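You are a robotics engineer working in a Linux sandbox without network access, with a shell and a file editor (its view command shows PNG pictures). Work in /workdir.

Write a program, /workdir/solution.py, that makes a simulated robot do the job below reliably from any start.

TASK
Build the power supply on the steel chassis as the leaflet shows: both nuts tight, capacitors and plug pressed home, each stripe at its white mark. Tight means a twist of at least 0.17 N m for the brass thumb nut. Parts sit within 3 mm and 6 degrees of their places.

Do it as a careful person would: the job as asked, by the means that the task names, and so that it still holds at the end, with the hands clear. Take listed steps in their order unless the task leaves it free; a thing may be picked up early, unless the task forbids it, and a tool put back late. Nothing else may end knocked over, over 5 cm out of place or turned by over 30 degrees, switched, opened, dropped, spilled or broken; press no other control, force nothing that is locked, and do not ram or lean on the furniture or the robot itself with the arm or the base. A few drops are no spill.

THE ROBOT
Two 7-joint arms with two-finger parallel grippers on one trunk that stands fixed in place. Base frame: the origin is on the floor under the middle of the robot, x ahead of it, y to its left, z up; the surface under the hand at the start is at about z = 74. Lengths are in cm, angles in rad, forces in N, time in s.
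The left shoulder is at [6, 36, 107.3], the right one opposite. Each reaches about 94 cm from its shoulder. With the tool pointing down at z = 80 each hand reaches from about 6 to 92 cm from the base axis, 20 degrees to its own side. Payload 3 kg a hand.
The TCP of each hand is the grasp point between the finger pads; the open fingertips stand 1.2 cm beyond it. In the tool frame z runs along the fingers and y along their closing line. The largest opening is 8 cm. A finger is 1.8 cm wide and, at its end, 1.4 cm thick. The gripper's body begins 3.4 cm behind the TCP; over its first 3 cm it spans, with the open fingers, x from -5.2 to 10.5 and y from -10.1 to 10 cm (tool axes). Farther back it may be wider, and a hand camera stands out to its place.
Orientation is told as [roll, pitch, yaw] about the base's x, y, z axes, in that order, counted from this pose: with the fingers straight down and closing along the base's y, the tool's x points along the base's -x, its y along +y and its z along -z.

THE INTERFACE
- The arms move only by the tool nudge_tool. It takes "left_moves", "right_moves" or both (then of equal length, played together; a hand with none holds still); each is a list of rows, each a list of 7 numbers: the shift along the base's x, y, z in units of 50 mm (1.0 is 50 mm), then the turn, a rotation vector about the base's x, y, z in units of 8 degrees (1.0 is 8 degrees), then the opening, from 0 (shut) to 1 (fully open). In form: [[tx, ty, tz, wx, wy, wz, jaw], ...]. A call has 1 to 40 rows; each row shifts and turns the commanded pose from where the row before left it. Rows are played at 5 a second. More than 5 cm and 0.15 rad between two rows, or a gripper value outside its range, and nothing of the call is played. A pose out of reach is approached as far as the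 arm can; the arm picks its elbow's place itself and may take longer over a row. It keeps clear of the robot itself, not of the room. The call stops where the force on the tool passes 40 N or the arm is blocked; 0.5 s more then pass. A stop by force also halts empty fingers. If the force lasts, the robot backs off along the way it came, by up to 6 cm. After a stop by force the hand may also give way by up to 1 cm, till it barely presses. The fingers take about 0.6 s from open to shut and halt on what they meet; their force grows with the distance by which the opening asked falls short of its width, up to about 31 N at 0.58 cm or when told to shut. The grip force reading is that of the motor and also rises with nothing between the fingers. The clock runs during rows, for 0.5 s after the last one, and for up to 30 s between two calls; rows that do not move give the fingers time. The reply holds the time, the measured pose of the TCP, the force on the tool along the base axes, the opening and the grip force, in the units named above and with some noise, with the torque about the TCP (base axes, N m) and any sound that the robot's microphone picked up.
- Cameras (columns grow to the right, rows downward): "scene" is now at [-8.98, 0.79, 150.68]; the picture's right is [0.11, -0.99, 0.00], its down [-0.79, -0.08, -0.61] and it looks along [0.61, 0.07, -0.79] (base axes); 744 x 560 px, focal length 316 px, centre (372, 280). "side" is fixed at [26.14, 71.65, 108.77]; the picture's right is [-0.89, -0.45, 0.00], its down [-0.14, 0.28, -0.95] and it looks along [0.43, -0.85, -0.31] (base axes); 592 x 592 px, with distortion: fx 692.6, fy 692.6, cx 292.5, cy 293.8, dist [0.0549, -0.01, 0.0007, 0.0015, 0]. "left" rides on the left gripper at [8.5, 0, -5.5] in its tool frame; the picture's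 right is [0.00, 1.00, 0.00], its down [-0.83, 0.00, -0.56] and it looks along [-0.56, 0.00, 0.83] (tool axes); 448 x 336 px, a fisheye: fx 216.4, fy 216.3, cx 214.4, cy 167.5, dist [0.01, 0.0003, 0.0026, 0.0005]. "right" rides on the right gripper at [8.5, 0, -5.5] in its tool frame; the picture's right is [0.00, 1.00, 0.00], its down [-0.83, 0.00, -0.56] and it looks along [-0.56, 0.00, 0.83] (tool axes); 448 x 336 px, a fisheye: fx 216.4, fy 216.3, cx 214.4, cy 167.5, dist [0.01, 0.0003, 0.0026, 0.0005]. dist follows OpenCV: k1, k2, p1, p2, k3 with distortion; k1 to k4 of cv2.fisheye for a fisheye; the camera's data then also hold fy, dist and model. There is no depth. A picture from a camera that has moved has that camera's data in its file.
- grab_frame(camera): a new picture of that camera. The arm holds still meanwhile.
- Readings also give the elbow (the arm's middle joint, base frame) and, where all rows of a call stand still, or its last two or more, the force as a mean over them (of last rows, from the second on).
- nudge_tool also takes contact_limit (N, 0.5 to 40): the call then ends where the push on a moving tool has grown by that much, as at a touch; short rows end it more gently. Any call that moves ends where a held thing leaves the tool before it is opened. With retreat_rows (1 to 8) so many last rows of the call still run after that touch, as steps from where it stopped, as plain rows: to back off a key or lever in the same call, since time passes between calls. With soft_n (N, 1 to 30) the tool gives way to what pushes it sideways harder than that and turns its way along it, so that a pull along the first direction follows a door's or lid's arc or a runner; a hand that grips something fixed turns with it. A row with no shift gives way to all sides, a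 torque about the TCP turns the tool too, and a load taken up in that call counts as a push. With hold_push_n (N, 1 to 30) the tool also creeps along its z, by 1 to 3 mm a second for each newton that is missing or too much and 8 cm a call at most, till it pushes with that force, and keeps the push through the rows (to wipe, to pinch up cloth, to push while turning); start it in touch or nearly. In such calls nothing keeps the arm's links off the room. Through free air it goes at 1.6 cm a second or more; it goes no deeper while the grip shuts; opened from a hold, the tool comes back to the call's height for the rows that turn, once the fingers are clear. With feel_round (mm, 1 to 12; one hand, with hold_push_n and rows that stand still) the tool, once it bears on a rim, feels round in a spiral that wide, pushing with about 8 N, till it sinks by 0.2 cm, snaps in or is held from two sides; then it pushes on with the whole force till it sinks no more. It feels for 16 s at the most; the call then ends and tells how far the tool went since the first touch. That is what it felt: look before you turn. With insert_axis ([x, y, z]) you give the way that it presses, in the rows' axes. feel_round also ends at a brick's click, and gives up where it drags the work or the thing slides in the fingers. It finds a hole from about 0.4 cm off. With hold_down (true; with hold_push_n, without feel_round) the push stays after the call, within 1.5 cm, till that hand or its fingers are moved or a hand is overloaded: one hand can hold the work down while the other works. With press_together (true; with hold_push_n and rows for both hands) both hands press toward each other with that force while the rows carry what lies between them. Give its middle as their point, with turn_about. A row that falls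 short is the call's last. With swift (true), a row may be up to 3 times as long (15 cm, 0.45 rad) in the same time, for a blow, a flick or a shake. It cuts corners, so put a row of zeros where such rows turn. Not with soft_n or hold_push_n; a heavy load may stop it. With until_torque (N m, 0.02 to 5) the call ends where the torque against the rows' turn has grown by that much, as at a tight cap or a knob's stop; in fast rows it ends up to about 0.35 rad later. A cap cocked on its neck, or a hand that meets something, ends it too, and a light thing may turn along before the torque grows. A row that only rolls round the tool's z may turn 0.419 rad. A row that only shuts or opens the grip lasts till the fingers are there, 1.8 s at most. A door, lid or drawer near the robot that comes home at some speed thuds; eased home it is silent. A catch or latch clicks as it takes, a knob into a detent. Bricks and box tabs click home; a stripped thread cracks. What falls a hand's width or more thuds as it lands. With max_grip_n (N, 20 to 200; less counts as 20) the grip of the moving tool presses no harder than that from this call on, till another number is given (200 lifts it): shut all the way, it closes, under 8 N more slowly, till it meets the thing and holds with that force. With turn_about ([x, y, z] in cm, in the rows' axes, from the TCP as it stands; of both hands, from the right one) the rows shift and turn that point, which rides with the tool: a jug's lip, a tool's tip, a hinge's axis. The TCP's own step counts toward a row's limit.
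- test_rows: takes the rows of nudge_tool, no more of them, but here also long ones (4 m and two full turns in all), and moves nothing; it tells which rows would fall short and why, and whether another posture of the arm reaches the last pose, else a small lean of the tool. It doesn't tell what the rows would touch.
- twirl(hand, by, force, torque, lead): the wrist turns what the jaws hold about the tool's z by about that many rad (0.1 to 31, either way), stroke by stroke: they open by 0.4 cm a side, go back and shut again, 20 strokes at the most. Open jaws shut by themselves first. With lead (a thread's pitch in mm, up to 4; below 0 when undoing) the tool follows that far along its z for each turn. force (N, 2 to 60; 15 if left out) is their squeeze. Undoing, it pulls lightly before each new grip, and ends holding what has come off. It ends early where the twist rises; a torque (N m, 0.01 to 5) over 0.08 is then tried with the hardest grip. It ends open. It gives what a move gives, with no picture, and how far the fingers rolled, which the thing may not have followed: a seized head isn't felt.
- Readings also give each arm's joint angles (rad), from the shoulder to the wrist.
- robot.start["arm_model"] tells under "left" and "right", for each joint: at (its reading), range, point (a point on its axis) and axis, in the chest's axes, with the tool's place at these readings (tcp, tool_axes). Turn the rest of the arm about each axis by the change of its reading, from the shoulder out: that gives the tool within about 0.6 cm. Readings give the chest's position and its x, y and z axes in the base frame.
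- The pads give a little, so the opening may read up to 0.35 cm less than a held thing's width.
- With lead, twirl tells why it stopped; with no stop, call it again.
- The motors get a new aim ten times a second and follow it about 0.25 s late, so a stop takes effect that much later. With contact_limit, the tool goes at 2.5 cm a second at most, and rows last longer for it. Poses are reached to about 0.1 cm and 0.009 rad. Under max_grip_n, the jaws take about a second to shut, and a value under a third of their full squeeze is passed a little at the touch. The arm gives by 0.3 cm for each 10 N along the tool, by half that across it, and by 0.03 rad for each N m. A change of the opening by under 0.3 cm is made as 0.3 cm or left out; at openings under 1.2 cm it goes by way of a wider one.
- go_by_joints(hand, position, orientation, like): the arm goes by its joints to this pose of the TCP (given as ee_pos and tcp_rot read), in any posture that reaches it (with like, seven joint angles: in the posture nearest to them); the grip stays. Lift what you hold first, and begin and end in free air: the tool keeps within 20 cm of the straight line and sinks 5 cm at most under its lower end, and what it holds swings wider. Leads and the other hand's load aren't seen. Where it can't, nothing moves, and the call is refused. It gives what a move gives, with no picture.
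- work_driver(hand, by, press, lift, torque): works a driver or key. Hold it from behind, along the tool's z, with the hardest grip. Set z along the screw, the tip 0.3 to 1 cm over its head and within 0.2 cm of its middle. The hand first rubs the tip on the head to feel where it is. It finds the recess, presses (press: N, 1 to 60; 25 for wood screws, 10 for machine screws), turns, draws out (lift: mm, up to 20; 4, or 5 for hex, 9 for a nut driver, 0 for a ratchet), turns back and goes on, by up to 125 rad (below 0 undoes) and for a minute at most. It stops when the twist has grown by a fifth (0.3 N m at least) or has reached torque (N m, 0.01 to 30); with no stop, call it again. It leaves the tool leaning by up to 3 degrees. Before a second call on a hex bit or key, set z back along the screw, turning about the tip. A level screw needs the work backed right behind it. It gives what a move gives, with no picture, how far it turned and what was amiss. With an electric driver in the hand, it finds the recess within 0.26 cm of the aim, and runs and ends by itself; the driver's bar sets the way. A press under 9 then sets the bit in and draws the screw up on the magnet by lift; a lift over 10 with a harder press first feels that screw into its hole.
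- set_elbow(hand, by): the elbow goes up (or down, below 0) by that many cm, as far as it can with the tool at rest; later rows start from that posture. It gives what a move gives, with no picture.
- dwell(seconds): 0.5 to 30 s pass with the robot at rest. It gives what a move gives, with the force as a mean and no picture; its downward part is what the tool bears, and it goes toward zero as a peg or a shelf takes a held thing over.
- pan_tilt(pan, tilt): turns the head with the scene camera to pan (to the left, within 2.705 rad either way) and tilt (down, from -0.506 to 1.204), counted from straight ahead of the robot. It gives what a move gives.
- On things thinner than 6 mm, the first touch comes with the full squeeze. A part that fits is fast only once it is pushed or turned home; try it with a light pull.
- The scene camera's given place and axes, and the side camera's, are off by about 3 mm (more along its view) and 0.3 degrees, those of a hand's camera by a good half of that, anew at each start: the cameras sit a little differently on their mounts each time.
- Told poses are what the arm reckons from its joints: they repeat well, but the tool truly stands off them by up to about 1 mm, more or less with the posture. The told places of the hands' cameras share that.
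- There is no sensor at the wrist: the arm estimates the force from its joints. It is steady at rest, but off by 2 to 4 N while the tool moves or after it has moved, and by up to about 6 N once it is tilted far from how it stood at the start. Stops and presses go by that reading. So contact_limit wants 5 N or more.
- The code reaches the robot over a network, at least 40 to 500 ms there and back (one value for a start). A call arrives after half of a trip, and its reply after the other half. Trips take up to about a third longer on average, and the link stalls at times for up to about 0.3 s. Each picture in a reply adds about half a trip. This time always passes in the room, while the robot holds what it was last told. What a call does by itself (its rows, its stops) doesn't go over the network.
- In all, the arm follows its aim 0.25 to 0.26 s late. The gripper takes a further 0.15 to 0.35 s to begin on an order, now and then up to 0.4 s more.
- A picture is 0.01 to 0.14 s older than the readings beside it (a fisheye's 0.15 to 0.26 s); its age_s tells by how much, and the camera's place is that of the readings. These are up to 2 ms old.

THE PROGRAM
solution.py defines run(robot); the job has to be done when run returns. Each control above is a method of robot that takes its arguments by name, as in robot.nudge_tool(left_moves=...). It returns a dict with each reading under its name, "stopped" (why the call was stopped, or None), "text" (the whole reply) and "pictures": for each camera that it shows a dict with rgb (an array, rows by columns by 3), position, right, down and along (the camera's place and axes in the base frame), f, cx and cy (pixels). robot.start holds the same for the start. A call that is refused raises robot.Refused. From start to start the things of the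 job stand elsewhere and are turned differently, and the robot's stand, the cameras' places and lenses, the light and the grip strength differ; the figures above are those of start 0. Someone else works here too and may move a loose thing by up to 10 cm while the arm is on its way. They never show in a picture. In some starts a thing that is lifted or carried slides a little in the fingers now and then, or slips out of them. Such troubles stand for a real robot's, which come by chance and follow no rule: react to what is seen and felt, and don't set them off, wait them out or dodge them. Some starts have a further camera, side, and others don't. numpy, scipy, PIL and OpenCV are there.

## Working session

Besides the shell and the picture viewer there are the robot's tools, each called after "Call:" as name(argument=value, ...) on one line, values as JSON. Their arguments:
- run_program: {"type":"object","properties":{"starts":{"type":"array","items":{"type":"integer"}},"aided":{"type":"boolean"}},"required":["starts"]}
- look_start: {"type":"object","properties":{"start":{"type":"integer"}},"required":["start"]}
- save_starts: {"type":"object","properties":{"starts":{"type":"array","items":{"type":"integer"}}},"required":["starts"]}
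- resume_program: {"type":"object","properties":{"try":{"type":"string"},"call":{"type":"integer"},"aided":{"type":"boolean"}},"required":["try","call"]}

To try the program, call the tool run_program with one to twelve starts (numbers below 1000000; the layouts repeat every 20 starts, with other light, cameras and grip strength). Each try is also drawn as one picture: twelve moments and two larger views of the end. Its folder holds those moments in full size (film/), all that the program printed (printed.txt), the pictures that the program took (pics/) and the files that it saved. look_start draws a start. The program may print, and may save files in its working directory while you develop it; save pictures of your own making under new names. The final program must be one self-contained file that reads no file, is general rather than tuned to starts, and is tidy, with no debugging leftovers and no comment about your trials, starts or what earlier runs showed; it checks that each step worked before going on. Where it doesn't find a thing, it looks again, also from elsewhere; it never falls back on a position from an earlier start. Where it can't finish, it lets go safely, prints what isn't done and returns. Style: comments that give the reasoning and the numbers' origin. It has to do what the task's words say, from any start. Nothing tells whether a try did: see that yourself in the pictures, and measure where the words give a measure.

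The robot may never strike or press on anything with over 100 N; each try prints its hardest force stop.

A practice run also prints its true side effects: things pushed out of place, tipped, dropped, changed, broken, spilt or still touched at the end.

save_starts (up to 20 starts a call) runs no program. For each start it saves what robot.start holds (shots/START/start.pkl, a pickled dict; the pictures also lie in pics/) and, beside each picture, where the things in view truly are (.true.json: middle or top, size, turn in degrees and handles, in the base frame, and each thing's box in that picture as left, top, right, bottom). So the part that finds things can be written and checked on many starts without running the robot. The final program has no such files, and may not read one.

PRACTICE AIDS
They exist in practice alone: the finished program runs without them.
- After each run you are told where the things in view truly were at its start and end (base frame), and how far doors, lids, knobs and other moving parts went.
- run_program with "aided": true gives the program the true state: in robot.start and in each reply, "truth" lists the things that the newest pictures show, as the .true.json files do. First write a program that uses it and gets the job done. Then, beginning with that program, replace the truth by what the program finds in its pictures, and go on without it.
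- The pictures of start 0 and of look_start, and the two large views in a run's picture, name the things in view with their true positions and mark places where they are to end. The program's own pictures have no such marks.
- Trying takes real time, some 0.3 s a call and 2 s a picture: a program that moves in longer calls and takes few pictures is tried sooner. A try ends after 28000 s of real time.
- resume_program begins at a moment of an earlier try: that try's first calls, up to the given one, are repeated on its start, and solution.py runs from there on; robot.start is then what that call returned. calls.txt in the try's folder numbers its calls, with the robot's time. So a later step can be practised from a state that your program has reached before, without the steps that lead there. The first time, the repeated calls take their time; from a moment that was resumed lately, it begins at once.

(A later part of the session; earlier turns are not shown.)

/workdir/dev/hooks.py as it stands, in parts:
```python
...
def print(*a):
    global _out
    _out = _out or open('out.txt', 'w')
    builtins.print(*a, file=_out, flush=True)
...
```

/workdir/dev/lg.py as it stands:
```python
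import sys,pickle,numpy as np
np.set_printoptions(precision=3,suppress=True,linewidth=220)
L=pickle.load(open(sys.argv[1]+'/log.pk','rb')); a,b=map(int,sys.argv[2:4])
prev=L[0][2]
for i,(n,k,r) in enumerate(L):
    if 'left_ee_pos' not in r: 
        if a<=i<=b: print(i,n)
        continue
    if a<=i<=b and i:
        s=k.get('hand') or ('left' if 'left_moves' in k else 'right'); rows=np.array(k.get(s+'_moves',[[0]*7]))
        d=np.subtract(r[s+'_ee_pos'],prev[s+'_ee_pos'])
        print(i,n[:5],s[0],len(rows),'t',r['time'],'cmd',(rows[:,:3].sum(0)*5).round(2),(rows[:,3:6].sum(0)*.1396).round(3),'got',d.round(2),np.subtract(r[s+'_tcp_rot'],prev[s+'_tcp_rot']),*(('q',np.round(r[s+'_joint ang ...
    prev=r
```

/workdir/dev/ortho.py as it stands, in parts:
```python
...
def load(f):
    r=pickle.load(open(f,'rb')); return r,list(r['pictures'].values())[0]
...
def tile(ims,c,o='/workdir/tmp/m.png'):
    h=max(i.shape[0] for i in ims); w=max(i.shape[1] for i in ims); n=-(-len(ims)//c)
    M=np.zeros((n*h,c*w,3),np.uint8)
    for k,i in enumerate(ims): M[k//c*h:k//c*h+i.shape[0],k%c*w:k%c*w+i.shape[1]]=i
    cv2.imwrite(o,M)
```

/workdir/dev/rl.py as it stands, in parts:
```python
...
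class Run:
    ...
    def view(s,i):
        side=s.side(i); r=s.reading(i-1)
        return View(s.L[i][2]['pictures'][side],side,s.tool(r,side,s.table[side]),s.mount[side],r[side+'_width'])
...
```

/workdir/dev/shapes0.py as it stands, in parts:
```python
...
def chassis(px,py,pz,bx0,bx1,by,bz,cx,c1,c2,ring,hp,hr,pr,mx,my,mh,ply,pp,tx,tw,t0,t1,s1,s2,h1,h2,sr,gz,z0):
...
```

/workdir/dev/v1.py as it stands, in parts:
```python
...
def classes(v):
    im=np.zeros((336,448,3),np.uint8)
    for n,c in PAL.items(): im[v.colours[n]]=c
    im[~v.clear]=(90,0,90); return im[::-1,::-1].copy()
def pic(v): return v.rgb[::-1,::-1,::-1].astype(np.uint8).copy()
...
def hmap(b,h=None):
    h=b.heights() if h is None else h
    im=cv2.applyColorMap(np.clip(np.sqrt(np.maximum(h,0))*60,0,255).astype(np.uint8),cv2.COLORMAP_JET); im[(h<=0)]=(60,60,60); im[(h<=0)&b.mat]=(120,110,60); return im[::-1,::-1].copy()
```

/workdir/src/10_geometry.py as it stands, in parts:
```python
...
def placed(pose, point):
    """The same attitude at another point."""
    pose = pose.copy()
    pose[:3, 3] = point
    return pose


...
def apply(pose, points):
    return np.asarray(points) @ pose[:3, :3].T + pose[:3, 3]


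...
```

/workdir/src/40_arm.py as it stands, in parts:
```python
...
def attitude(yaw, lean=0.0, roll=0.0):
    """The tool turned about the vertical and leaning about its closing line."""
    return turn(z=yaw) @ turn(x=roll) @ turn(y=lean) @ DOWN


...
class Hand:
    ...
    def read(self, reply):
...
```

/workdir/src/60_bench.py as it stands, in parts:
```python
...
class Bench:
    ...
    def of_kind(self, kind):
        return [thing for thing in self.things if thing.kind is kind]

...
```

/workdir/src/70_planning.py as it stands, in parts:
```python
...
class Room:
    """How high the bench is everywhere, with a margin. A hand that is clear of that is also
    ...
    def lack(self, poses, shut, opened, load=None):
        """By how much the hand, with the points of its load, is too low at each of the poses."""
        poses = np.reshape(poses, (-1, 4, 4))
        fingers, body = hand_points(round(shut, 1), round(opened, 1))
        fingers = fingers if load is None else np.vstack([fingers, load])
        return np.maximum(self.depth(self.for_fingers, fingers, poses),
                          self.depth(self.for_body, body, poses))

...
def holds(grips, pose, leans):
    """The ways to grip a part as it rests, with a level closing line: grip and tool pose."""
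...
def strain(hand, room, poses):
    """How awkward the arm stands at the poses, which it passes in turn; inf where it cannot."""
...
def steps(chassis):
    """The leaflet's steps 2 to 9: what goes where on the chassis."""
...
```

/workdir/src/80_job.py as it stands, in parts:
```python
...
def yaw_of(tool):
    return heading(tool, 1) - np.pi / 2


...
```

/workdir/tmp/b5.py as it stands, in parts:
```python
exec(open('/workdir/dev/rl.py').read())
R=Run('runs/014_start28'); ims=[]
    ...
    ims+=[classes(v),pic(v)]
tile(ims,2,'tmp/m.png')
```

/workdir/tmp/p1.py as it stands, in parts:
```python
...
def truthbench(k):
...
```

```bash
cd /workdir && cat runs/015_start22/out.txt
```

```text
back 0.258 0.55 [-0.33, -0.21, 0.04] [-0.1, 1.9, -1.6]   
back 1.944 -0.956 [-0.3, 0.2, 0.08] [1.8, 2.3, -1.6]   
back -2.662 -2.464 [-0.08, 0.18, 0.1] [2.3, 0.1, -1.1]   
back -2.623 -2.51 [-0.18, 0.24, 0.09] [2.9, 0.0, -0.7]   
back -2.585 -2.543 [-0.13, 0.21, 0.07] [3.1, -0.2, -1.2]   
back -2.545 -2.58 [-0.09, 0.29, 0.01] [3.3, -0.1, -1.8]   
free -2.588 -2.539 [-0.14, 0.12, 0.06] [1.8, 0.5, -1.7]   
free -2.621 -2.512 [-0.19, 0.07, 0.12] [1.7, 1.6, -1.2]   
free -2.662 -2.473 [-0.16, 0.01, 0.18] [1.6, 1.4, -0.2]   
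free -2.704 -2.436 [-0.12, -0.02, 0.21] [1.5, 0.5, -0.7]   
free -2.744 -2.402 [-0.15, 0.1, 0.15] [2.4, 0.3, -0.5]   
shut -2.744 -2.402 [-0.09, 0.14, 0.12] [2.5, 0.7, -0.2] steel -91.0 brass 32.0  
run 3.037 -1.95 [-0.09, 0.1, 0.09] [1.4, 0.8, -0.2] steel -91.0 brass 3.0  
run 2.534 -1.496 [-0.1, 0.1, 0.08] [2.1, 0.7, -0.2] steel -91.0 brass -25.0  
run 2.04 -1.052 [-0.09, 0.25, 0.03] [3.4, 0.3, 0.1] steel -91.0 brass -54.0  
run 1.539 -0.602 [0.02, 0.14, 0.04] [1.7, -0.3, -0.9] steel -91.0 brass -82.0  
run 1.04 -0.152 [-0.23, 0.1, 0.18] [1.4, 1.4, -0.9] steel -91.0 brass -111.0  
fine 0.983 -0.099 [-0.15, 0.04, 0.2] [0.7, 2.1, -0.9] steel -91.0 brass -114.0  
fine 0.922 -0.045 [-0.03, 0.21, 0.1] [2.9, 0.4, -0.8] steel -91.0 brass -118.0  
fine 0.859 0.012 [0.0, 0.16, 0.11] [1.9, 0.4, -0.5] steel -91.0 brass -124.0  
fine 0.801 0.065 [-0.12, 0.19, 0.14] [2.7, 1.1, -0.7] steel -91.0 brass -128.0  
fine 0.738 0.12 [-0.19, 0.05, 0.09] [2.6, 0.9, -0.3] steel -91.0 brass -131.0  
fine 0.679 0.173 [-0.11, 0.07, 0.23] [1.6, 1.0, -0.9] steel -91.0 brass -134.0  
fine 0.62 0.227 [-0.06, 0.07, 0.14] [2.2, 0.4, -0.1] steel -91.0 brass -138.0  
fine 0.56 0.281 [-0.15, 0.05, 0.11] [1.6, 0.8, 0.9] steel -91.0 brass -141.0  
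fine 0.499 0.335 [-0.05, -0.02, 0.14] [0.5, 1.2, 0.5] steel -91.0 brass -145.0  
fine 0.438 0.389 [-0.18, 0.12, 0.11] [2.2, 0.3, -0.3] steel -91.0 brass -148.0  
fine 0.379 0.443 [0.04, -0.04, 0.18] [-0.1, 0.8, -0.1] steel -91.0 brass -151.0  
fine 0.321 0.497 [-0.21, -0.03, 0.0] [0.2, 0.8, -0.5] steel -91.0 brass -154.0  
fine 0.26 0.552 [0.01, 0.03, 0.11] [1.2, -1.5, -0.5] steel -91.0 brass -154.0  
fine 0.195 0.609 [0.05, 0.07, 0.06] [1.9, -1.3, 0.3] steel -91.0 brass -154.0  
fine 0.131 0.668 [-0.03, 0.07, 0.0] [1.5, -0.8, -0.1] steel -91.0 brass -153.0  
fine 0.078 0.714 [-0.06, 0.15, 0.05] [1.8, -1.1, -0.8] steel -91.0 brass -154.0  
fine 0.021 0.768 [-0.01, 0.2, 0.08] [2.1, 0.1, -1.2] steel -91.0 brass -157.0  
fine -0.044 0.826 [0.07, -0.04, 0.12] [1.2, -0.4, -1.2] steel -91.0 brass -161.0  
fine -0.096 0.873 [-0.01, 0.18, 0.15] [2.9, -0.1, -1.7] steel -91.0 brass -164.0  
fine -0.157 0.927 [0.27, -0.04, 0.23] [1.8, -1.0, -2.0] steel -91.0 brass -167.0  
fine -0.217 0.981 [-0.34, 0.17, 0.22] [2.5, 1.5, -1.0] steel -91.0 brass -170.0  
fine -0.281 1.038 [-0.03, 0.15, 0.26] [0.8, -0.6, 0.9] steel -91.0 brass -173.0  
fine -0.333 1.086 [-0.42, 0.3, 0.27] [2.7, 1.6, -0.1] steel -91.0 brass -176.0  
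fine -0.396 1.141 [-0.02, 0.06, 0.25] [-0.4, -1.5, 0.6] steel -91.0 brass -179.0  
fine -0.456 1.196 [-0.11, 0.27, 0.3] [1.7, -0.5, -0.6] steel -91.0 brass 177.0  
fine -0.519 1.251 [0.15, -0.1, 0.26] [2.9, -0.5, -2.5] steel -91.0 brass 174.0  
fine -0.574 1.3 [0.02, 0.01, 0.29] [0.1, -1.7, -0.5] steel -91.0 brass 171.0  
fine -0.637 1.358 [-0.08, -0.05, 0.41] [0.4, -1.2, -0.9] steel -91.0 brass 168.0  
fine -0.691 1.407 [0.11, -0.1, 0.39] [3.9, 0.0, -0.4] steel -91.0 brass 165.0  
fine -0.753 1.459 [-0.17, 0.3, 0.52] [1.3, 0.2, 0.4] steel -91.0 brass 162.0  
fine -0.813 1.513 [-0.12, 0.25, 0.45] [3.1, 0.4, 0.9] steel -91.0 brass 161.0  
fine -0.874 1.569 [0.14, -0.02, 0.33] [3.9, 0.3, 0.4] steel -91.0 brass 160.0  
fine -0.935 1.621 [-0.05, 0.14, 0.36] [0.5, -1.8, 1.8] steel -91.0 brass 160.0  
fine -1.0 1.681 [-0.21, 0.31, 0.26] [4.0, 1.0, 0.4] steel -91.0 brass 159.0  
fine -1.06 1.735 [-0.01, -0.11, 0.27] [2.2, 1.3, 0.7] steel -91.0 brass 159.0  
fine -1.121 1.775 [-0.2, 0.14, 0.22] [1.0, 0.9, 1.5] steel -91.0 brass 159.0  
```

```bash
cd /workdir && cat tmp/p1.py; cat tmp/f1.py; ls shots | tr '\n' ' '; ls runs/005_start0 runs/010_start14 | head -30 | tr '\n' ' '
```

```text
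exec(open('/workdir/dev/v1.py').read())
class R: pass
def truthbench(k):
    s=pickle.load(open(f'shots/{k}/start.pkl','rb')); r=R(); r.start=s; T={}
    for f in glob.glob(f'shots/{k}/pics/*.true.json'):
        for t in json.load(open(f))['things']: T[t['name'],tuple(t['centre'])]=t
    b=Bench()
    for t in T.values():
        if t['name'] in KN: [x for x in b.lost() if x.kind is KN[t['name']]][0].pose=tpose(t)
    for x in b.things: stamp(b.fixtures,x.peg(),x.pose)
    # mat, leaflet, supply from the scene picture
    p=s['pictures']['scene']; P=np.dstack([MAP,np.full(MAP.shape[:2],74.)])-p['position']; c=P@np.array([p['right'],p['down'],p['along']]).T
    im=cv2.remap(blurred(p['rgb'].astype(np.float32),.5),(p['cx']+p['f']*c[...,0]/c[...,2]).astype(np.float32),(p['cy']+p['f']*c[...,1]/c[...,2]).astype(np.float32),1)+1
    w=np.median(im[cells(apply(b.chassis.pose,[[-3,y,0] for y in np.arange(-3,3,.3)]))],0); im/=w; sm=blurred(im,1.5); rg=sm[...,0]/sm[...,1]; bg=sm[...,2]/sm[...,1]
    maps={'mat':(rg<.92)&(rg>.72)&(bg>.92)&(bg<1.2),'blue':(bg>1.2)&(rg<.9),'light':np.log(im[...,1])*1.5,'grey':(abs(rg-1)<.1)}
    globals()['from_above']=lambda v,c,z: maps[c].astype(np.float32)
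    fx=b.fixtures; foot=b.map_surroundings([]); b.fixtures=np.maximum(b.fixtures,fx)
    hands=[Hand(r,'left'),Hand(r,'right')]
    for h in hands: h.parked=True
    return b,hands,foot,T
def simulate(b,hands):
    out=[]
    S=steps(b.chassis); pre=[(t,S[-1 if t.kind is PLUG else -2]) for t in b.things if tilt(t.pose)>1]; pre.sort(key=lambda p:p[0].pose[0,3])
    for part,(kind,seat) in [(None,x) for x in S[:8]]+pre+[(None,x) for x in S[8:]]:
        prep=part is not None
        part=part or min([t for t in b.of_kind(kind) if t.seat is None],key=lambda t:tilt(t.pose)); o=kind.name[:3]+':'
        for i in range(5):
            if prep and tilt(part.pose)<.3: break
            pl=Planner(b,hands,part,seat).next_move(part.pose)
            if not pl: o+='FAIL'; break
            m,s=pl; place=m.goal@inv(part.pose)@m.pick; H=inv(m.pick)@part.pose
            for h in hands: h.parked=h is not m.hand
            le=[round(lean_and_roll(x)[0]/DEG) for x in (m.pick,place)]
            o+=m.hand.side[0].upper()+(s.way[0] if s is not seat else '')+(f'{le}' if any(le) else '')+(f'g{kind.grips.index(m.grip)}' if kind is SINK else '')+(f'b{bite(m.grip,H):.1f}' if bite(m.grip,H)<.55 else '')+('n' if m.gap<.5 else '')
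            part.pose=m.goal
            if s is seat: break
        if not prep: part.seat=seat.pose; part.pose=b.chassis.pose@seat.pose
        if len(o)>5: out.append(o)
    return out
if __name__=='__main__':
  ims=[]
  for k in map(int,sys.argv[2:]):
    b,hands,foot,T=truthbench(k); ims.append(hmap(b)); t0=time.time()
    print(k,*simulate(b,hands),round(time.time()-t0))
  tile(ims,5,f'tmp/m{sys.argv[1]}.png')
exec(open('/workdir/dev/v1.py').read())
ims=[]
def trace(w,thing,found):
    f=sorted(filter(None,found),key=lambda s:-s.score); e=[err(s.kind,s.pose,T) for s in f]
    print(thing.kind.name[:6],(f'{f[0].score:.2f}/{max([s.score for s,x in zip(f,e) if x[0]>1.5],default=0):.2f}'+(f' BAD e{e[0][0]:.1f} a{e[0][1]:.0f}' if e[0][0]>.5 or e[0][1]>3 else '')) if f else 'NONE',end=' | ')
for k in sys.argv[2:]:
    views=[];T=[]
    for f in sorted(glob.glob(f'runs/005_start{k}/survey_*.pkl')):
        r,v=oldview(f); views.append(v); T+=r['truth']
    t0=time.time(); b=Bench(); b.map_surroundings(views); b.search(views); print(k,round(time.time()-t0,1)); ims.append(hmap(b))
tile(ims,3,f'tmp/m{sys.argv[1]}.png')
0 1 10 11 12 13 14 15 16 17 18 19 2 3 4 5 6 7 8 9 runs/005_start0: block_r6.pkl cal_l0.pkl cal_l1.pkl cal_l2.pkl cal_l3.pkl cal_l4.pkl cal_l5.pkl cal_r0.pkl cal_r1.pkl cal_r2.pkl cal_r3.pkl cal_r4.pkl cal_r5.pkl calls.txt capacitor_r3.pkl capacitor_r4.pkl disc_l0.pkl disc_l1.pkl disc_l2.pkl film film.png nut_r1.pkl nut_r2.pkl pics plug_r5.pkl printed.txt rectifier_l4.pkl sink_r0.pkl solution.py 
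```

```bash
cd /workdir && cat > tmp/p2.py <<'E'
s=open('tmp/p1.py').read(); exec(s[:s.index("if __name__")])
for k in range(20):
    b,hands,foot,T=truthbench(k); S=steps(b.chassis); o=[]
    for kind,seat in S[:8]:
        part=[t for t in b.of_kind(kind) if t.seat is None][0]; part.seat=seat.pose; part.pose=b.chassis.pose@seat.pose
        if kind is NUT:
            poses=[placed(attitude(y),apply(part.pose,[0,0,2.55])) for y in np.arange(24)*np.pi/12]
            l=Room(b,but=part).lack(poses,2.3,3.6); o.append(f'{l.max():.1f} '+''.join('#' if x>0.0 else '.' for x in l))
    print(k,*o)
E
python3 tmp/p2.py
```

```text
0 -0.2 ........................ -1.2 ........................Traceback (most recent call last):
  File "/workdir/tmp/p2.py", line 3, in <module>
    b,hands,foot,T=truthbench(k); S=steps(b.chassis); o=[]
                   ~~~~~~~~~~^^^
  File "<string>", line 17, in truthbench
  File "/workdir/src/60_bench.py", line 57, in map_surroundings
    foot = find_leaflet(views, near_mat & (MAP[..., 0] > MAP[self.mat][:, 0].min() + 15))
                                                         ~~~~~~~~~~~~~~~~~~~~~~~^^
    return umr_minimum(a, axis, None, out, keepdims, initial, where)
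ValueError: zero-size array to reduction operation minimum which has no identity
```

```bash
cd /workdir && sed -i 's/\[\[-3,y,0\] for y/[[-11,y,0] for y/' tmp/p1.py && python3 tmp/p2.py
```

```text
0 -0.2 ........................ -1.2 ........................
1 -0.2 ........................ -1.2 ........................
2 -0.2 ........................ -1.2 ........................
3 -0.2 ........................ -1.2 ........................
4 -0.2 ........................ -1.2 ........................
5 -0.2 ........................ -1.2 ........................
6 -0.2 ........................ -1.2 ........................
7 -0.2 ........................ -1.2 ........................
8 -0.2 ........................ -1.2 ........................
9 -0.2 ........................ -1.2 ........................
10 -0.2 ........................ -1.2 ........................
11 -0.2 ........................ -1.2 ........................
12 -0.2 ........................ -1.2 ........................
13 -0.2 ........................ -1.2 ........................
14 -0.2 ........................ -1.2 ........................
15 -0.2 ........................ -1.2 ........................
16 -0.2 ........................ -1.2 ........................
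17 -0.2 ........................ -1.2 ........................
18 -0.2 ........................ -1.2 ........................
19 -0.2 ........................ -1.2 ........................
```

```bash
cd /workdir && cat > tmp/p2.py <<'E'
s=open('tmp/p1.py').read(); exec(s[:s.index("if __name__")])
ims=[]
for k in (5,6,12,13,14,15):
    b,hands,foot,T=truthbench(k); S=steps(b.chassis); o=[]
    L=[t for t in T.values() if t['name']=='leaflet'][0]
    print(k,foot[:2,3],L['centre'],L['size'],L['yaw'],[apply(inv(foot)@b.chassis.pose,p)[:2] for p in (LONG_STUD,SHORT_STUD,(0,3.5,0),(0,-4.3,0))],b.chassis.pose[:2,3])
    ims.append(hmap(b))
tile(ims,3,'tmp/m.png')
E
python3 tmp/p2.py; (python3 tmp/p1.py a 14 5 12 19 &  python3 tmp/p1.py b 6 13 15 2; wait)
```

```text
5 [67.  0.] [75.0, 0.0, 87.3] [42.0, 19.3, 26.5] -90.0 [array([-8.441,  5.966]), array([-16.267,   4.302]), array([-22.777,  -0.66 ]), array([-24.399,   6.97 ])] [43.547  3.174]
6 hea:Lg1 plu:Ls[55, -35]b0.5 3
13 hea:Lg2 plu:RlLs[55, -35]b0.5 cap:Rl[10, 10]Rs[55, -35] 4
15 hea:Lg2 plu:LlLs[55, -35]b0.5 cap:RlLs[55, -35] cap:Rl[10, 10]Ls[55, -35] 4
2 hea:Lg1 plu:Ls[-35, 55] cap:RlRs[55, -35] cap:RlRs[55, -35]b0.5 3
14 hea:Rg2 cap:RlRs[55, -35] cap:Rl[10, 10]Rs[-35, 55] 4
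5 hea:Rg1 cap:RlRs[-35, 55] cap:RlRs[55, -35]b0.5 4
12 hea:Lg1 plu:RlLs[55, -35]b0.5 cap:RlRs[-35, 55] 4
19 hea:Lg2 plu:Ls[55, -35]b0.5 cap:RlRs[55, -35] cap:FAIL cap:FAIL 7Traceback (most recent call last):
  File "/workdir/tmp/p2.py", line 5, in <module>
    L=[t for t in T.values() if t['name']=='leaflet'][0]
      ~~~~~~~~~~~~~~~~~~~~~~~~~~~~~~~~~~~~~~~~~~~~~~~^^^
IndexError: list index out of range
```

View /workdir/tmp/m.png

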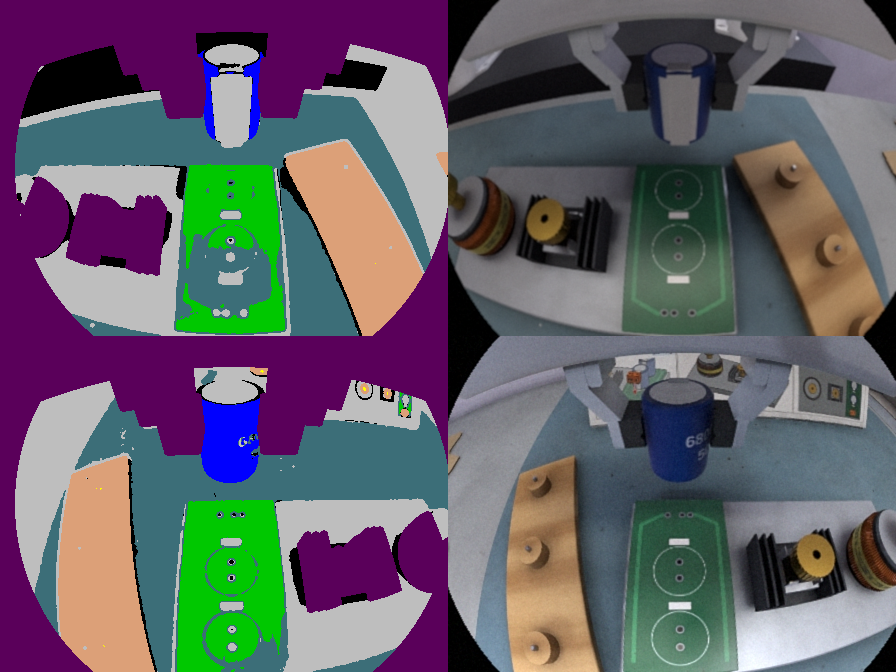

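```bash
cd /workdir && cat > tmp/p2.py <<'E'
s=open('tmp/p1.py').read(); exec(s[:s.index("if __name__")])
ims=[]
for k in (6,12,13,14,15,19):
    b,hands,foot,T=truthbench(k); S=steps(b.chassis); o=[]
    print(k,foot[:2,3],[apply(inv(foot)@b.chassis.pose,p)[0].round(1) for p in (LONG_STUD,SHORT_STUD,(0,3.5,0),(0,-4.3,0))],b.chassis.pose[:2,3])
    if k in(14,19): ims.append(hmap(b))
tile(ims,2,'tmp/m.png')
E
python3 tmp/p2.py
```

```text
6 [71.    4.75] [np.float64(-21.8), np.float64(-14.1), np.float64(-6.0), np.float64(-7.9)] [64.227 10.429]
12 [70.5  5. ] [np.float64(-21.7), np.float64(-14.2), np.float64(-8.6), np.float64(-5.8)] [63.169  6.667]
13 [71.25  0.  ] [np.float64(-7.5), np.float64(-15.4), np.float64(-22.2), np.float64(-23.4)] [48.478 -3.313]
14 [ 75. -11.] [np.float64(-23.2), np.float64(-15.2), np.float64(-7.9), np.float64(-7.7)] [67.299 -7.44 ]
15 [69.   12.75] [np.float64(-17.5), np.float64(-13.8), np.float64(-13.6), np.float64(-6.6)] [58.532 19.028]
19 [63.   6.5] [np.float64(-9.0), np.float64(-11.3), np.float64(-16.8), np.float64(-9.3)] [49.965 15.462]
```

View /workdir/tmp/m.png

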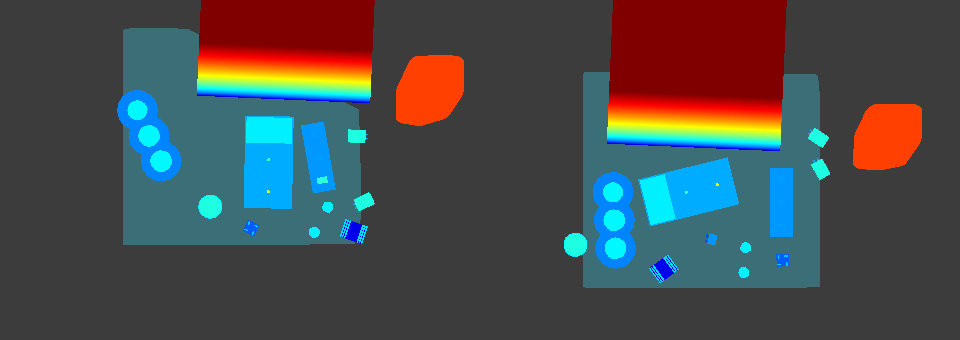

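Call:
look_start(start=19)

```text
time: 0.0
left_ee_pos: [59.24, 20.48, 100.66]
left_tcp_rot: [0.0, 0.0, 0.0]
left_wrist_force: [0.0, 0.0, 0.0]
left_moment: [0.0, 0.0, 0.0]
left_width: 8.0
left_grasp_force: 0.0
left_joint angles: [0.199, 0.091, 0.087, 2.129, -0.01, 0.922, 0.291]
left_elbow: [16.7, 33.1, 138.01]
right_ee_pos: [62.53, -21.78, 106.09]
right_tcp_rot: [0.0, 0.002, 0.0]
right_wrist_force: [0.0, 0.0, 0.0]
right_moment: [0.0, 0.0, 0.0]
right_width: 8.0
right_grasp_force: 0.0
right_joint angles: [0.164, 0.115, 0.086, 1.951, -0.01, 1.077, 0.253]
right_elbow: [17.5, -33.4, 137.71]
chest position: [-0.0, 0.0, 107.3]
chest axes: [[1.0, 0.0, 0.0], [0.0, 1.0, 0.0], [0.0, 0.0, 1.0]]
head pan, tilt: [0.188, 0.939]
pictures: runs/016_start19/pics/000_scene.png, runs/016_start19/pics/000_right.png, runs/016_start19/pics/000_left.png, runs/016_start19/pics/000_side.png
```

View /workdir/runs/016_start19/pics/000_right.png

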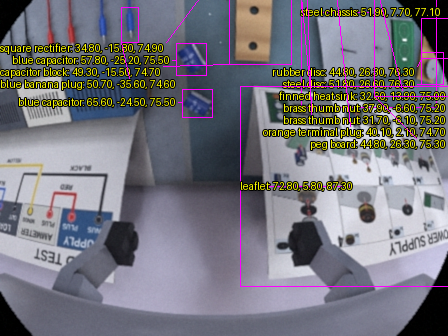

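```bash
cd /workdir && python3 - <<'E'
import json,glob
for k in range(20):
    T={}
    for f in glob.glob(f'shots/{k}/pics/*.true.json'):
        for t in json.load(open(f))['things']: T[t['name'],tuple(t['centre'])]=t
    own=('steel','rubber','ring','finned','square','brass','orange','peg','capacitor block','leaflet')
    print(k,[(t['name'][:22],[round(c) for c in t['centre']],)+((t['size'],t['yaw']) if 'supply' in t['name'] else ()) for t in T.values() if not t['name'].startswith(own) and abs(t['centre'][1])<50 and (t['name']!='blue capacitor' or t['tilt']>10) and 'mailer' not in t['name']])
E
```

```text
0 [('blue capacitor', [70, -27, 76]), ('blue capacitor', [55, -24, 76]), ('blue banana plug', [66, -36, 75]), ('blue banana lead', [54, -38, 74])]
1 [('blue capacitor', [53, -34, 76])]
2 [('blue capacitor', [62, -22, 76]), ('blue capacitor', [52, -25, 76]), ('blue banana plug', [56, -36, 75])]
3 [('blue capacitor', [52, -22, 76])]
4 [('blue capacitor', [57, -29, 76])]
5 [('blue capacitor', [55, -10, 76]), ('blue capacitor', [50, -28, 76])]
6 [('blue banana plug', [56, -36, 75]), ('blue banana plug', [56, -41, 75])]
7 [('blue capacitor', [71, -27, 76]), ('blue capacitor', [58, -31, 76]), ('blue banana plug', [61, -41, 75]), ('blue banana plug', [61, -46, 75])]
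8 [('blue banana plug', [51, -36, 75])]
9 [('blue capacitor', [61, -36, 76]), ('blue capacitor', [51, -35, 76]), ('blue banana plug', [51, -46, 75])]
10 [('blue capacitor', [64, -26, 76]), ('blue banana plug', [61, -41, 75])]
11 [('blue capacitor', [67, -23, 76]), ('blue capacitor', [60, -23, 76]), ('blue banana plug', [61, -36, 75]), ('blue banana plug', [61, -41, 75])]
12 [('blue capacitor', [54, -23, 76]), ('blue banana plug', [56, -36, 75]), ('blue banana plug', [56, -41, 75])]
13 [('blue capacitor', [61, -28, 76]), ('blue banana plug', [56, -41, 75]), ('blue banana lead', [44, -43, 74])]
14 [('blue capacitor', [66, -30, 76]), ('blue capacitor', [49, -31, 76]), ('blue banana plug', [61, -41, 75]), ('blue banana plug', [61, -46, 75])]
15 [('blue capacitor', [62, -20, 76]), ('blue capacitor', [51, -22, 76]), ('blue banana plug', [56, -31, 75]), ('blue banana plug', [56, -36, 75])]
16 [('blue banana plug', [61, -41, 75])]
17 [('blue capacitor', [54, -35, 76]), ('blue capacitor', [46, -36, 76]), ('blue banana plug', [51, -46, 75])]
18 [('blue capacitor', [70, -21, 76]), ('blue capacitor', [54, -26, 76]), ('blue banana plug', [51, -36, 75])]
19 [('blue capacitor', [66, -24, 76]), ('blue capacitor', [58, -25, 76]), ('blue banana plug', [51, -36, 75])]
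```

```bash
cd /workdir && cat > tmp/p3.py <<'E'
s=open('tmp/p1.py').read(); exec(s[:s.index("if __name__")])
ims=[]
for k in (0,2,7,9,11,14,15,18,19):
    b,hands,foot,T=truthbench(k); s=pickle.load(open(f'shots/{k}/start.pkl','rb'))
    p=s['pictures']['scene']; P=np.dstack([MAP,np.full(MAP.shape[:2],74.)])-p['position']; c=P@np.array([p['right'],p['down'],p['along']]).T
    im=cv2.remap(p['rgb'][...,::-1].copy(),(p['cx']+p['f']*c[...,0]/c[...,2]).astype(np.float32),(p['cy']+p['f']*c[...,1]/c[...,2]).astype(np.float32),1)
    e=cv2.morphologyEx((b.fixtures>0).astype(np.uint8),cv2.MORPH_GRADIENT,np.ones((2,2)))>0; im[e]=(0,0,255)
    im=im[::-1,::-1][:290].copy(); cv2.putText(im,str(k),(3,280),0,.6,(0,255,255),2); ims.append(im)
tile(ims,3,'tmp/m.png')
E
python3 tmp/p3.py
```

```text
(no output)
```

View /workdir/tmp/m.png

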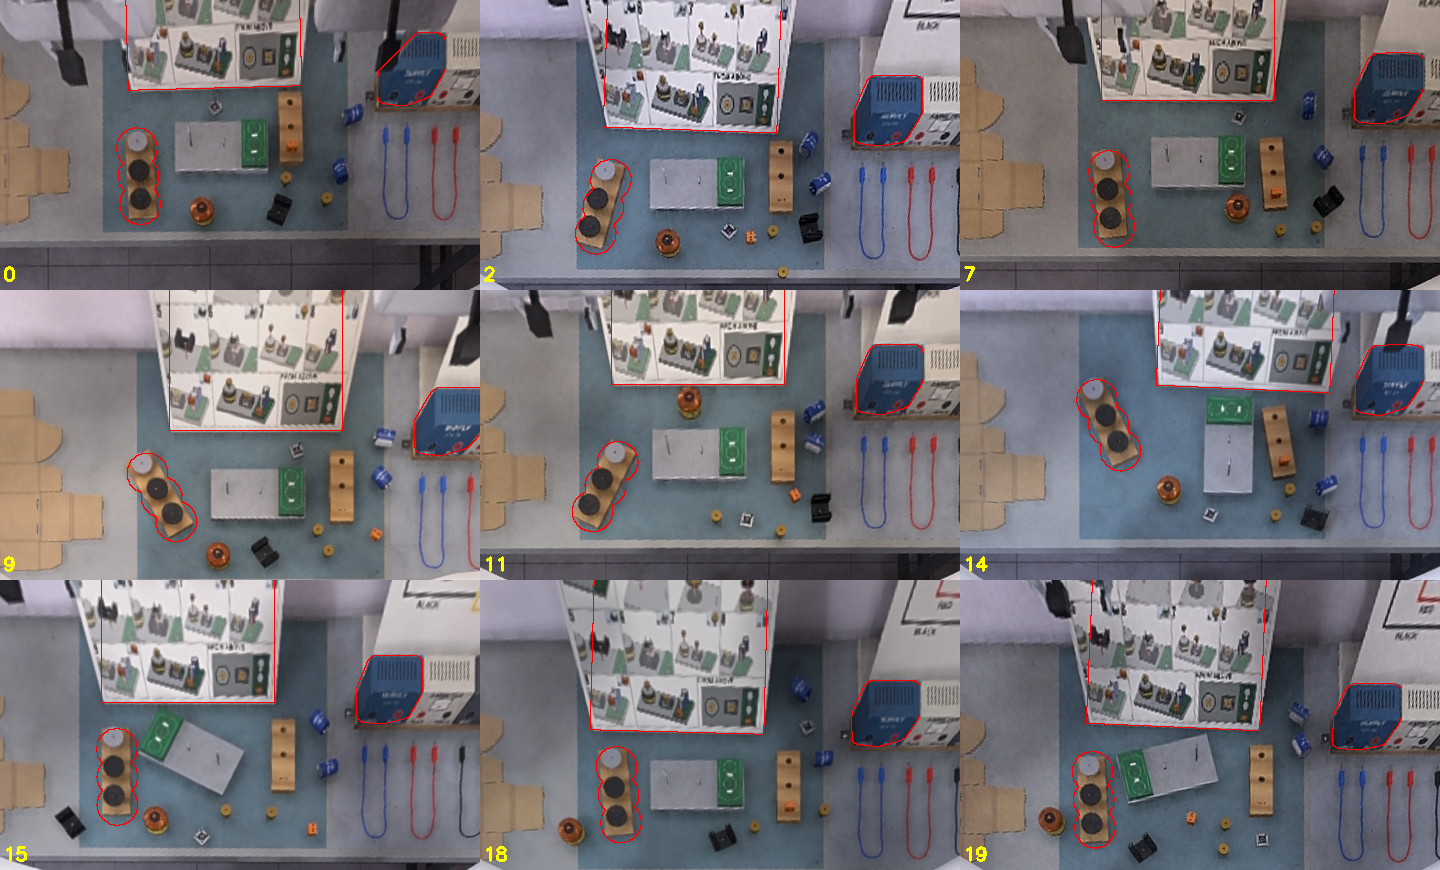

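```bash
cd /workdir && cat > tmp/p4.py <<'E'
s=open('tmp/p1.py').read(); exec(s[:s.index("if __name__")])
b,hands,foot,T=truthbench(19)
c1,c2=sorted(b.of_kind(CAPACITOR),key=lambda t:t.pose[0,3]); c1.pose=None
print(c2.pose, MAP[b.fixtures==12].min(0),MAP[b.fixtures==12].max(0),foot)
R=Room(b,but=c2)
for gi,g in enumerate(CAPACITOR.grips):
    H=list(holds([g],c2.pose,LEANS[1::2]))
    for half in (H[:9],H[9:]):
        print(gi,round(yaw_of(half[0][1])/DEG),R.lack([p for _,p in half],g.width,g.width+.7).round(1),[int(strain(hands[1],R,[p])<99) for _,p in half],[int(strain(hands[0],R,[p])<99) for _,p in half])
E
python3 tmp/p4.py
```

```text
[[ -0.      0.839  -0.545  66.58 ]
 [ -0.     -0.545  -0.839 -22.99 ]
 [ -1.     -0.      0.      1.5  ]
 [  0.      0.      0.      1.   ]] [ 57.5 -50.5] [ 73.75 -33.5 ] [[ 0.999  0.044  0.    63.   ]
 [-0.044  0.999  0.     6.5  ]
 [ 0.     0.     1.     0.   ]
 [ 0.     0.     0.     1.   ]]
0 -123 [16.4 12.4  8.7  4.7  0.9  5.1  7.5  9.8 11.2] [0, 0, 0, 0, 0, 1, 1, 1, 1] [0, 0, 0, 0, 0, 0, 0, 0, 0]
0 57 [11.7 10.2  8.7  7.2  5.9  4.7  6.9 12.2 16.2] [1, 1, 1, 1, 1, 1, 1, 1, 0] [0, 0, 0, 0, 0, 0, 0, 0, 0]
1 -213 [7.6 7.  6.4 6.6 6.3 6.4 6.1 6.  5.5] [1, 1, 1, 1, 1, 1, 1, 1, 1] [0, 0, 0, 0, 0, 1, 1, 1, 1]
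1 -33 [6.1 6.4 6.3 6.6 6.4 7.  7.6 8.2 8.9] [1, 1, 1, 1, 1, 1, 1, 1, 1] [1, 1, 0, 0, 0, 0, 0, 0, 0]
2 -213 [10.4  9.8  9.3  9.5  9.2  9.3  9.   8.8  8.4] [1, 1, 1, 1, 1, 1, 1, 1, 1] [0, 0, 0, 0, 0, 0, 1, 1, 1]
2 -33 [ 9.   9.3  9.2  9.5  9.3  9.8 10.4 11.1 11.8] [1, 1, 1, 1, 1, 1, 1, 1, 1] [1, 0, 0, 0, 0, 0, 0, 0, 0]
```

```bash
cd /workdir && python3 - <<'E'
import pickle,glob,re,collections
C=collections.Counter(); K=collections.Counter()
for f in glob.glob('runs/01[1-4]*/log.pk'):
    for n,k,r in pickle.load(open(f,'rb')):
        if r.get('stopped'): C[n,re.sub(r'-?[\d.]+','#',r['stopped'])[:260]]+=1
        for key in r:
            if not key.startswith(('left','right','chest','head')): K[key]+=1
for k,v in C.most_common(): print(v,k)
print(K)
E
```

```text
71 ('nudge_tool', "stopped in row # (left hand): the force on the tool changed by as much as was asked; the commanded pose now lies on the row's line, as far along as the tool got")
39 ('nudge_tool', "stopped in row # (right hand): the force on the tool changed by as much as was asked; the commanded pose now lies on the row's line, as far along as the tool got")
6 ('nudge_tool', 'stopped in row # (left hand): it sank and bears again, or is held from two sides; the commanded pose is now the measured one')
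6 ('twirl', 'the twist at the wrist rose to the torque asked for')
4 ('nudge_tool', 'stopped in row # (right hand): it sank and bears again, or is held from two sides; the commanded pose is now the measured one')
4 ('nudge_tool', 'stopped in row # (right hand): the torque grew by the amount asked; the commanded pose is now the measured one')
3 ('nudge_tool', 'stopped in row # (left hand): the held thing left the tool; the commanded pose is now the measured one')
2 ('nudge_tool', 'stopped in row # (left hand): the torque grew by the amount asked; the commanded pose is now the measured one')
2 ('nudge_tool', 'stopped in row # (left hand): the force on the tool passed its limit at # N (the readings are from after the stop); the commanded pose is now the measured one')
1 ('nudge_tool', 'stopped in row # (left hand): the force on the tool passed its limit at # N (the readings are from after the stop) (hand on the other arm); the commanded pose is now the measured one')
Counter({'stopped': 4288, 'text': 4288, 'truth': 4288, 'pictures': 4288, 'time': 3345, 'taken': 943, 'stops so far': 328, 'fingers rolled': 18, 'strokes': 18, 'stopped in row 3 (left hand)': 17, 'stopped in row 5 (left hand)': 16, 'stopped in row 4 (left hand)': 16, 'stopped in row 3 (right hand)': 11, 'arm_model': 10, 'stopped in row 5 (right hand)': 10, 'the left tool went since the first touch': 9, 'stopped in row 2 (left hand)': 9, 'stopped in row 2 (right hand)': 9, 'stopped in row 16 (right hand)': 7, 'the right tool went since the first touch': 5, 'stopped in row 19 (left hand)': 3, 'stopped in row 16 (left hand)': 3, 'stopped in row 4 (right hand)': 3, 'stopped in row 15 (right hand)': 3, 'stopped in row 12 (left hand)': 2, 'stopped in row 7 (right hand)': 2, 'stopped in row 15 (left hand)': 2, 'heard':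 2, 'stopped in row 27 (left hand)': 2, 'stopped in row 26 (left hand)': 2, 'stopped in row 24 (left hand)': 2, 'stopped in row 22 (left hand)': 2, 'stopped in row 6 (right hand)': 1, 'stopped in row 7 (left hand)': 1, 'stopped in row 8 (right hand)': 1, 'stopped in row 30 (left hand)': 1, 'stopped in row 28 (left hand)': 1, 'stopped in row 21 (left hand)': 1, 'stopped in row 6 (left hand)': 1, 'stopped in row 18 (left hand)': 1, 'stopped in row 8 (left hand)': 1, 'stopped in row 11 (left hand)': 1, 'stopped in row 1 (left hand)': 1})
```

```bash
cd /workdir && grep -h -B12 -A3 "other arm" runs/014_start*/out.txt | cut -c1-200 | tail -22; grep -l "other arm" runs/014*/out.txt; grep -h "passed its limit" runs/01*/out.txt | cut -c1-220
```

```text
#831 SLID capaci [54.00 -35.13 1.60] err[-.30 -.23 .10] y-43 t90 2.85 0.39 0.60 [.26 -.00 -.69 .00 .34 -.00]
   [833 nudge_tool t=1746.2]  | right hand out of reach, approached as far as the arm can: row 6 (row 6: the arm would meet the other arm; short by 0.3 cm and 0.017 rad)
   [835 nudge_tool t=1748.3]  | right hand out of reach, approached as far as the arm can: row 1 (row 1: the arm would meet the other arm; short by 2.5 cm and 0.122 rad)
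Trying again: the right hand fell short.
   [842 nudge_tool t=1759.8] touch | 
   [843 nudge_tool t=1761.2] touch | 
   [856 nudge_tool t=1778.3]  | right hand out of reach, approached as far as the arm can: row 4 (row 4: the arm would meet the other arm; short by 2.9 cm and 0.0 rad)
   [858 nudge_tool t=1780.0]  | right hand out of reach, approached as far as the arm can: row 1 (row 1: the arm would meet the other arm; short by 3.0 cm and 0.0 rad)
#860 search capacitor [54.25 -34.91 1.57] err[-.05 -.01 .07] y-43 t90 tilt 90 [.96 .87 .75 .48]
#860 move ===== capacitor right lay grip 0 gap 0.80 bite 0.80 cost 3.07 [54.86 -34.26 1.52 .82 -.00 .00] [43.35 3.66 1.52 -1.05 -.00 -.00]
   [861 nudge_tool t=1804.0]  | right hand out of reach, approached as far as the arm can: row 3 (row 3: the arm would meet the other arm; short by 0.5 cm and 0.105 rad)
   [863 nudge_tool t=1805.7]  | right hand out of reach, approached as far as the arm can: row 1 (row 1: the arm would meet the other arm; short by 0.6 cm and 0.122 rad)
   [864 nudge_tool t=1806.5]  | right hand out of reach, approached as far as the arm can: row 1 (row 1: the arm would meet the other arm; short by 2.4 cm and 0.0 rad)
#866 part capaci [54.29 -34.93 1.50] err[-.01 -.03 .00] y-43 t90 0.83 0.88 [.04 -.01 .00 .00 .00 -.01]
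#873 part capaci [54.27 -34.86 1.52] err[-.03 .04 .02] y-43 t90 0.87 0.69 [-.01 .06 .01 .00 -.00 .01]
#876 shut r p[54.87 -34.25 1.54] F[1.9 0.1 1.5] w2.85 [-.00 -.04 .00 -.00 -.00 -.00]
#878 SLID capaci [54.01 -35.22 1.65] err[-.29 -.32 .15] y-43 t90 2.85 0.38 0.63 [.33 -.06 -.73 .00 .33 -.02]
   [880 nudge_tool t=1832.5]  | right hand out of reach, approached as far as the arm can: row 6 (row 6: the arm would meet the other arm; short by 0.3 cm and 0.017 rad)
   [882 nudge_tool t=1834.7]  | right hand out of reach, approached as far as the arm can: row 1 (row 1: the arm would meet the other arm; short by 2.5 cm and 0.122 rad)
Trying again: the right hand fell short.
   [889 nudge_tool t=1845.8] touch | 
   [890 nudge_tool t=1847.1] touch | 
runs/014_start21/out.txt
   [61 nudge_tool t=143.0] stopped in row 5 (left hand): the force on the tool passed its limit at 40 N (the readings are from  | the left tool went since the first touch: [-0.08, -0.36, -4.43]
   [62 nudge_tool t=144.4] stopped in row 1 (left hand): the force on the tool passed its limit at 40 N (the readings are from  | 
   [531 nudge_tool t=1164.1] the force on the tool passed its limit at 51 N (the readings are from after the stop) (hand on the o | right hand out of reach, approached as far as the arm can: row 14 (row 14: the arm would
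```

```bash
cd /workdir && grep -h "out of reach" runs/01[34]*/out.txt | grep -v "other arm" | cut -c1-230 | head -12; python3 dev/lg.py runs/014_start21 526 531 q | cut -c1-170
```

```text
   [530 nudge_tool t=1158.1]  | left hand out of reach, approached as far as the arm can: row 5 (row 5: the arm is stretched; short by 3.2 cm and 0.0 rad)
526 grab_frame
527 nudge l 4 t 1154.4 cmd [-0.08 -0.04  0.  ] [ 0.002  0.002 -0.004] got [-0.09 -0.01  0.01] [ 0.     0.    -0.009] q [ 0.77  1.25  0.18  0.67 -0.19  1.23  0.83]  
528 dwell r 1 t 1155.4 cmd [0 0 0] [0. 0. 0.] got [ 0.   -0.01  0.  ] [0. 0. 0.] q [-0.91 -0.52  0.15  2.81  0.1   0.86 -0.85]  {'seconds': 0.5}
529 grab_frame
530 nudge l 33 t 1158.1 cmd [-28.29  84.12  15.58] [0.002 0.002 0.07 ] got [-0.12  0.09 12.44] [ 0.    -0.001  0.   ] q [ 0.8   1.19  0.16  0.46 -0.15  1.49  0.8 ]  
531 nudge r 15 t 1164.1 cmd [26.31 29.53  0.  ] [-0.006 -0.004  0.781] got [23.8  25.64 -0.15] [ 0.007 -0.023  0.66 ] q [ 1.59 -0.9  -1.43  2.32 -0.95  1.2   0.04] STOP 
```

```bash
cd /workdir && for s in 21 22 28; do echo $s; grep -E "(SLID|hold|shut) " runs/014_start$s/out.txt | awk '{n=substr($1,2)+0} n>440' | grep -E "capaci|plug" | sed 's/\[[^]]*\] err/err/' | cut -c1-110 | head -19; done
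```

```text
21
#471 hold plug err[-.01 .03 .01] y173 t90 1.68 0.90 1.12 [.05 .01 -.09 -.00 .02 .00]
#476 SLID plug err[.05 -.02 .18] y0 t90 1.68 1.30 1.60 [.16 .01 -.17 .00 .04 -.00]
#479 hold plug err[.06 -.01 .16] y0 t90 1.68 1.53 1.51 [-.07 .01 .05 .00 -.00 -.00]
#506 hold plug err[.05 -.07 -.03] y0 t90 2.30 0.28 0.34 [-.08 -.01 .09 .00 .03 .00]
#510 hold plug err[.01 -.05 .02] y87 t35 2.30 1.31 1.35 [-.03 -.01 .03 .00 .02 -.00]
#517 hold plug err[.02 -.01 .03] y86 2.30 1.19 1.24 [-.05 -.01 .06 .00 .02 .00]
#547 SLID capaci err[-.10 .02 .18] y-66 t90 2.85 0.71 0.88 [.11 .03 -.16 .00 .00 .01]
#596 SLID capaci err[-.27 -.21 -.44] y-45 t90 2.85 0.62 0.85 [.32 .00 -.12 .00 .32 .00]
#643 SLID capaci err[-.18 -.14 -.53] y-45 t90 2.85 0.40 0.80 [.16 .02 -.06 -.00 .34 .01]
#690 SLID capaci err[-.22 -.15 .08] y-45 t90 2.85 0.38 0.62 [.20 .00 -.66 .00 .33 -.00]
#737 SLID capaci err[-.22 -.08 .02] y-44 t90 2.85 0.46 0.76 [.14 .04 -.60 .00 .33 .01]
#784 SLID capaci err[-.03 .10 -.11] y-44 t90 2.85 0.39 0.68 [-.15 .01 -.47 .00 .33 .00]
#831 SLID capaci err[-.30 -.23 .10] y-43 t90 2.85 0.39 0.60 [.26 -.00 -.69 .00 .34 -.00]
#878 SLID capaci err[-.29 -.32 .15] y-43 t90 2.85 0.38 0.63 [.33 -.06 -.73 .00 .33 -.02]
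22
#526 hold plug err[-.01 .06 .01] y-179 t90 2.30 0.14 0.15 [-.07 .02 .24 -.00 .05 -.01]
#530 hold plug err[.04 .02 .06] y90 t55 2.30 1.28 1.15 [.07 .01 -.04 -.00 .01 .01]
#537 hold plug err[.05 .04 .06] y90 2.30 0.74 0.80 [-.09 -.00 .05 -.00 -.01 .02]
#570 hold capaci err[.03 -.01 -.02] y-147 t90 2.87 0.49 0.52 [.05 -.02 -.06 .00 -.00 .01]
#576 SLID capaci err[-.27 .46 -1.05] y-155 t90 2.86 0.17 0.48 [-.52 -.03 1.39 -.00 .25 .01]
#579 SLID capaci err[-.67 .98 -1.02] y-80 t104 2.86 0.47 0.58 [-.30 .09 .21 -.00 -.00 -.02]
#582 hold capaci err[-.62 .92 -1.05] y-81 t104 2.86 0.57 0.55 [-.11 -.01 .18 .00 .02 .00]
#609 hold capaci err[.04 .02 -.03] y31 t90 2.86 0.48 0.49 [-.01 .03 .03 -.00 .00 -.01]
#614 hold capaci err[.02 -.03 .04] y28 t90 2.86 0.46 0.49 [-.41 -.10 1.58 -.01 .29 .03]
#637 SLID capaci err[-.09 -.02 -.25] y31 t90 2.92 0.61 0.71 [-.11 .01 .19 -.00 .01 .01]
#641 SLID capaci err[-.02 .21 .01] y-105 t35 2.92 0.38 0.56 [-.50 .06 .06 -.01 -.29 .02]
#646 SLID capaci err[.01 .08 .05] y-102 t16 2.92 0.34 0.72 [.62 -.03 -.23 .01 .28 -.00]
#649 hold capaci err[-.03 .09 .08] y-101 2.92 0.75 0.84 [.01 -.02 .02 .01 .01 -.01]
#678 hold capaci err[.00 .08 .01] y61 t90 4.10 0.43 0.48 [.11 .00 .03 -.00 -.28 .03]
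#684 hold capaci err[-.01 -.00 .02] y118 t90 4.10 0.54 0.54 [-.05 .01 .06 .00 .29 .00]
#707 hold capaci err[-.01 -.06 -.02] y31 t90 2.86 0.71 0.72 [-.17 .02 .28 -.00 .03 .00]
#711 SLID capaci err[.13 -.09 -.03] y122 t35 2.86 0.75 0.93 [-.14 .09 .12 .00 .01 .04]
#716 hold capaci err[.17 -.06 .03] y126 t2 2.86 0.86 1.00 [.06 -.01 -.01 .02 .01 .02]
#753 hold capaci err[-.04 .10 -.05] y-101 2.96 0.77 1.24 [-.06 -.00 -.02 .00 .01 .01]
28
#477 hold plug err[-.08 -.03 -.02] y91 t86 1.71 1.02 1.62 [-.01 .00 -.05 .00 .02 -.03]
#482 hold plug err[-.08 -.04 -.09] y90 t86 1.68 0.84 1.27 [.02 .00 -.06 .00 .03 -.02]
#512 hold plug err[.03 .02 -.02] y90 t90 2.30 0.71 0.75 [-.15 .03 .29 -.00 .05 -.01]
#518 hold plug err[-.06 -.05 -.03] y100 t55 2.30 0.93 1.07 [-.02 .02 -.02 -.00 -.02 .00]
#525 hold plug err[-.09 -.03 -.08] y100 2.30 0.60 0.70 [-.15 .03 .25 -.00 .04 -.00]
#581 hold capaci err[-.15 -.07 .06] y99 3.00 1.15 1.16 [-.14 .01 .07 .00 .01 .00]
#588 hold capaci err[.04 -.10 .03] y-94 3.00 1.39 1.46 [-.09 .00 .04 .00 .01 -.00]
#636 hold capaci err[-.03 .01 .05] y99 3.00 1.32 1.41 [-.01 .02 .04 .00 .01 -.09]
#642 SLID capaci err[.03 -.04 .03] y-96 3.00 1.25 1.53 [-.03 .02 .07 .00 .01 -.07]
#747 hold capaci err[-.03 -.01 .05] y99 3.00 1.37 1.40 [-.01 .01 .03 .01 .01 -.07]
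#753 SLID capaci err[.03 -.07 -.02] y-95 2.88 0.02 1.46 [-.03 -.00 .99 .00 .01 -.05]
#856 hold capaci err[-.06 -.05 .03] y99 2.97 1.13 1.20 [-.05 .01 .04 .00 .02 -.00]
#863 hold capaci err[.03 -.03 .06] y-95 2.97 1.26 1.36 [-.03 .00 -.00 .00 .00 .01]
```

```bash
cd /workdir && cat > tmp/c1.py <<'E'
exec(open('/workdir/dev/rl.py').read())
ims=[]
for d,ns in (('21',(506,596,690)),('22',(526,570,576,614,641,646,678))):
    R=Run('runs/014_start'+d)
    for i in ns:
        v=R.view(i); a=(255*(pic(v)/255)**.7).astype(np.uint8); c=classes(v)
        im=np.vstack([cv2.resize(x[20:190,150:320],None,fx=1.5,fy=1.5) for x in (a,c)]); cv2.putText(im,f'{d} {i}',(3,14),0,.45,(0,255,255),1); ims.append(im)
tile(ims,5,'tmp/m.png')
E
python3 tmp/c1.py
```

```text
(no output)
```

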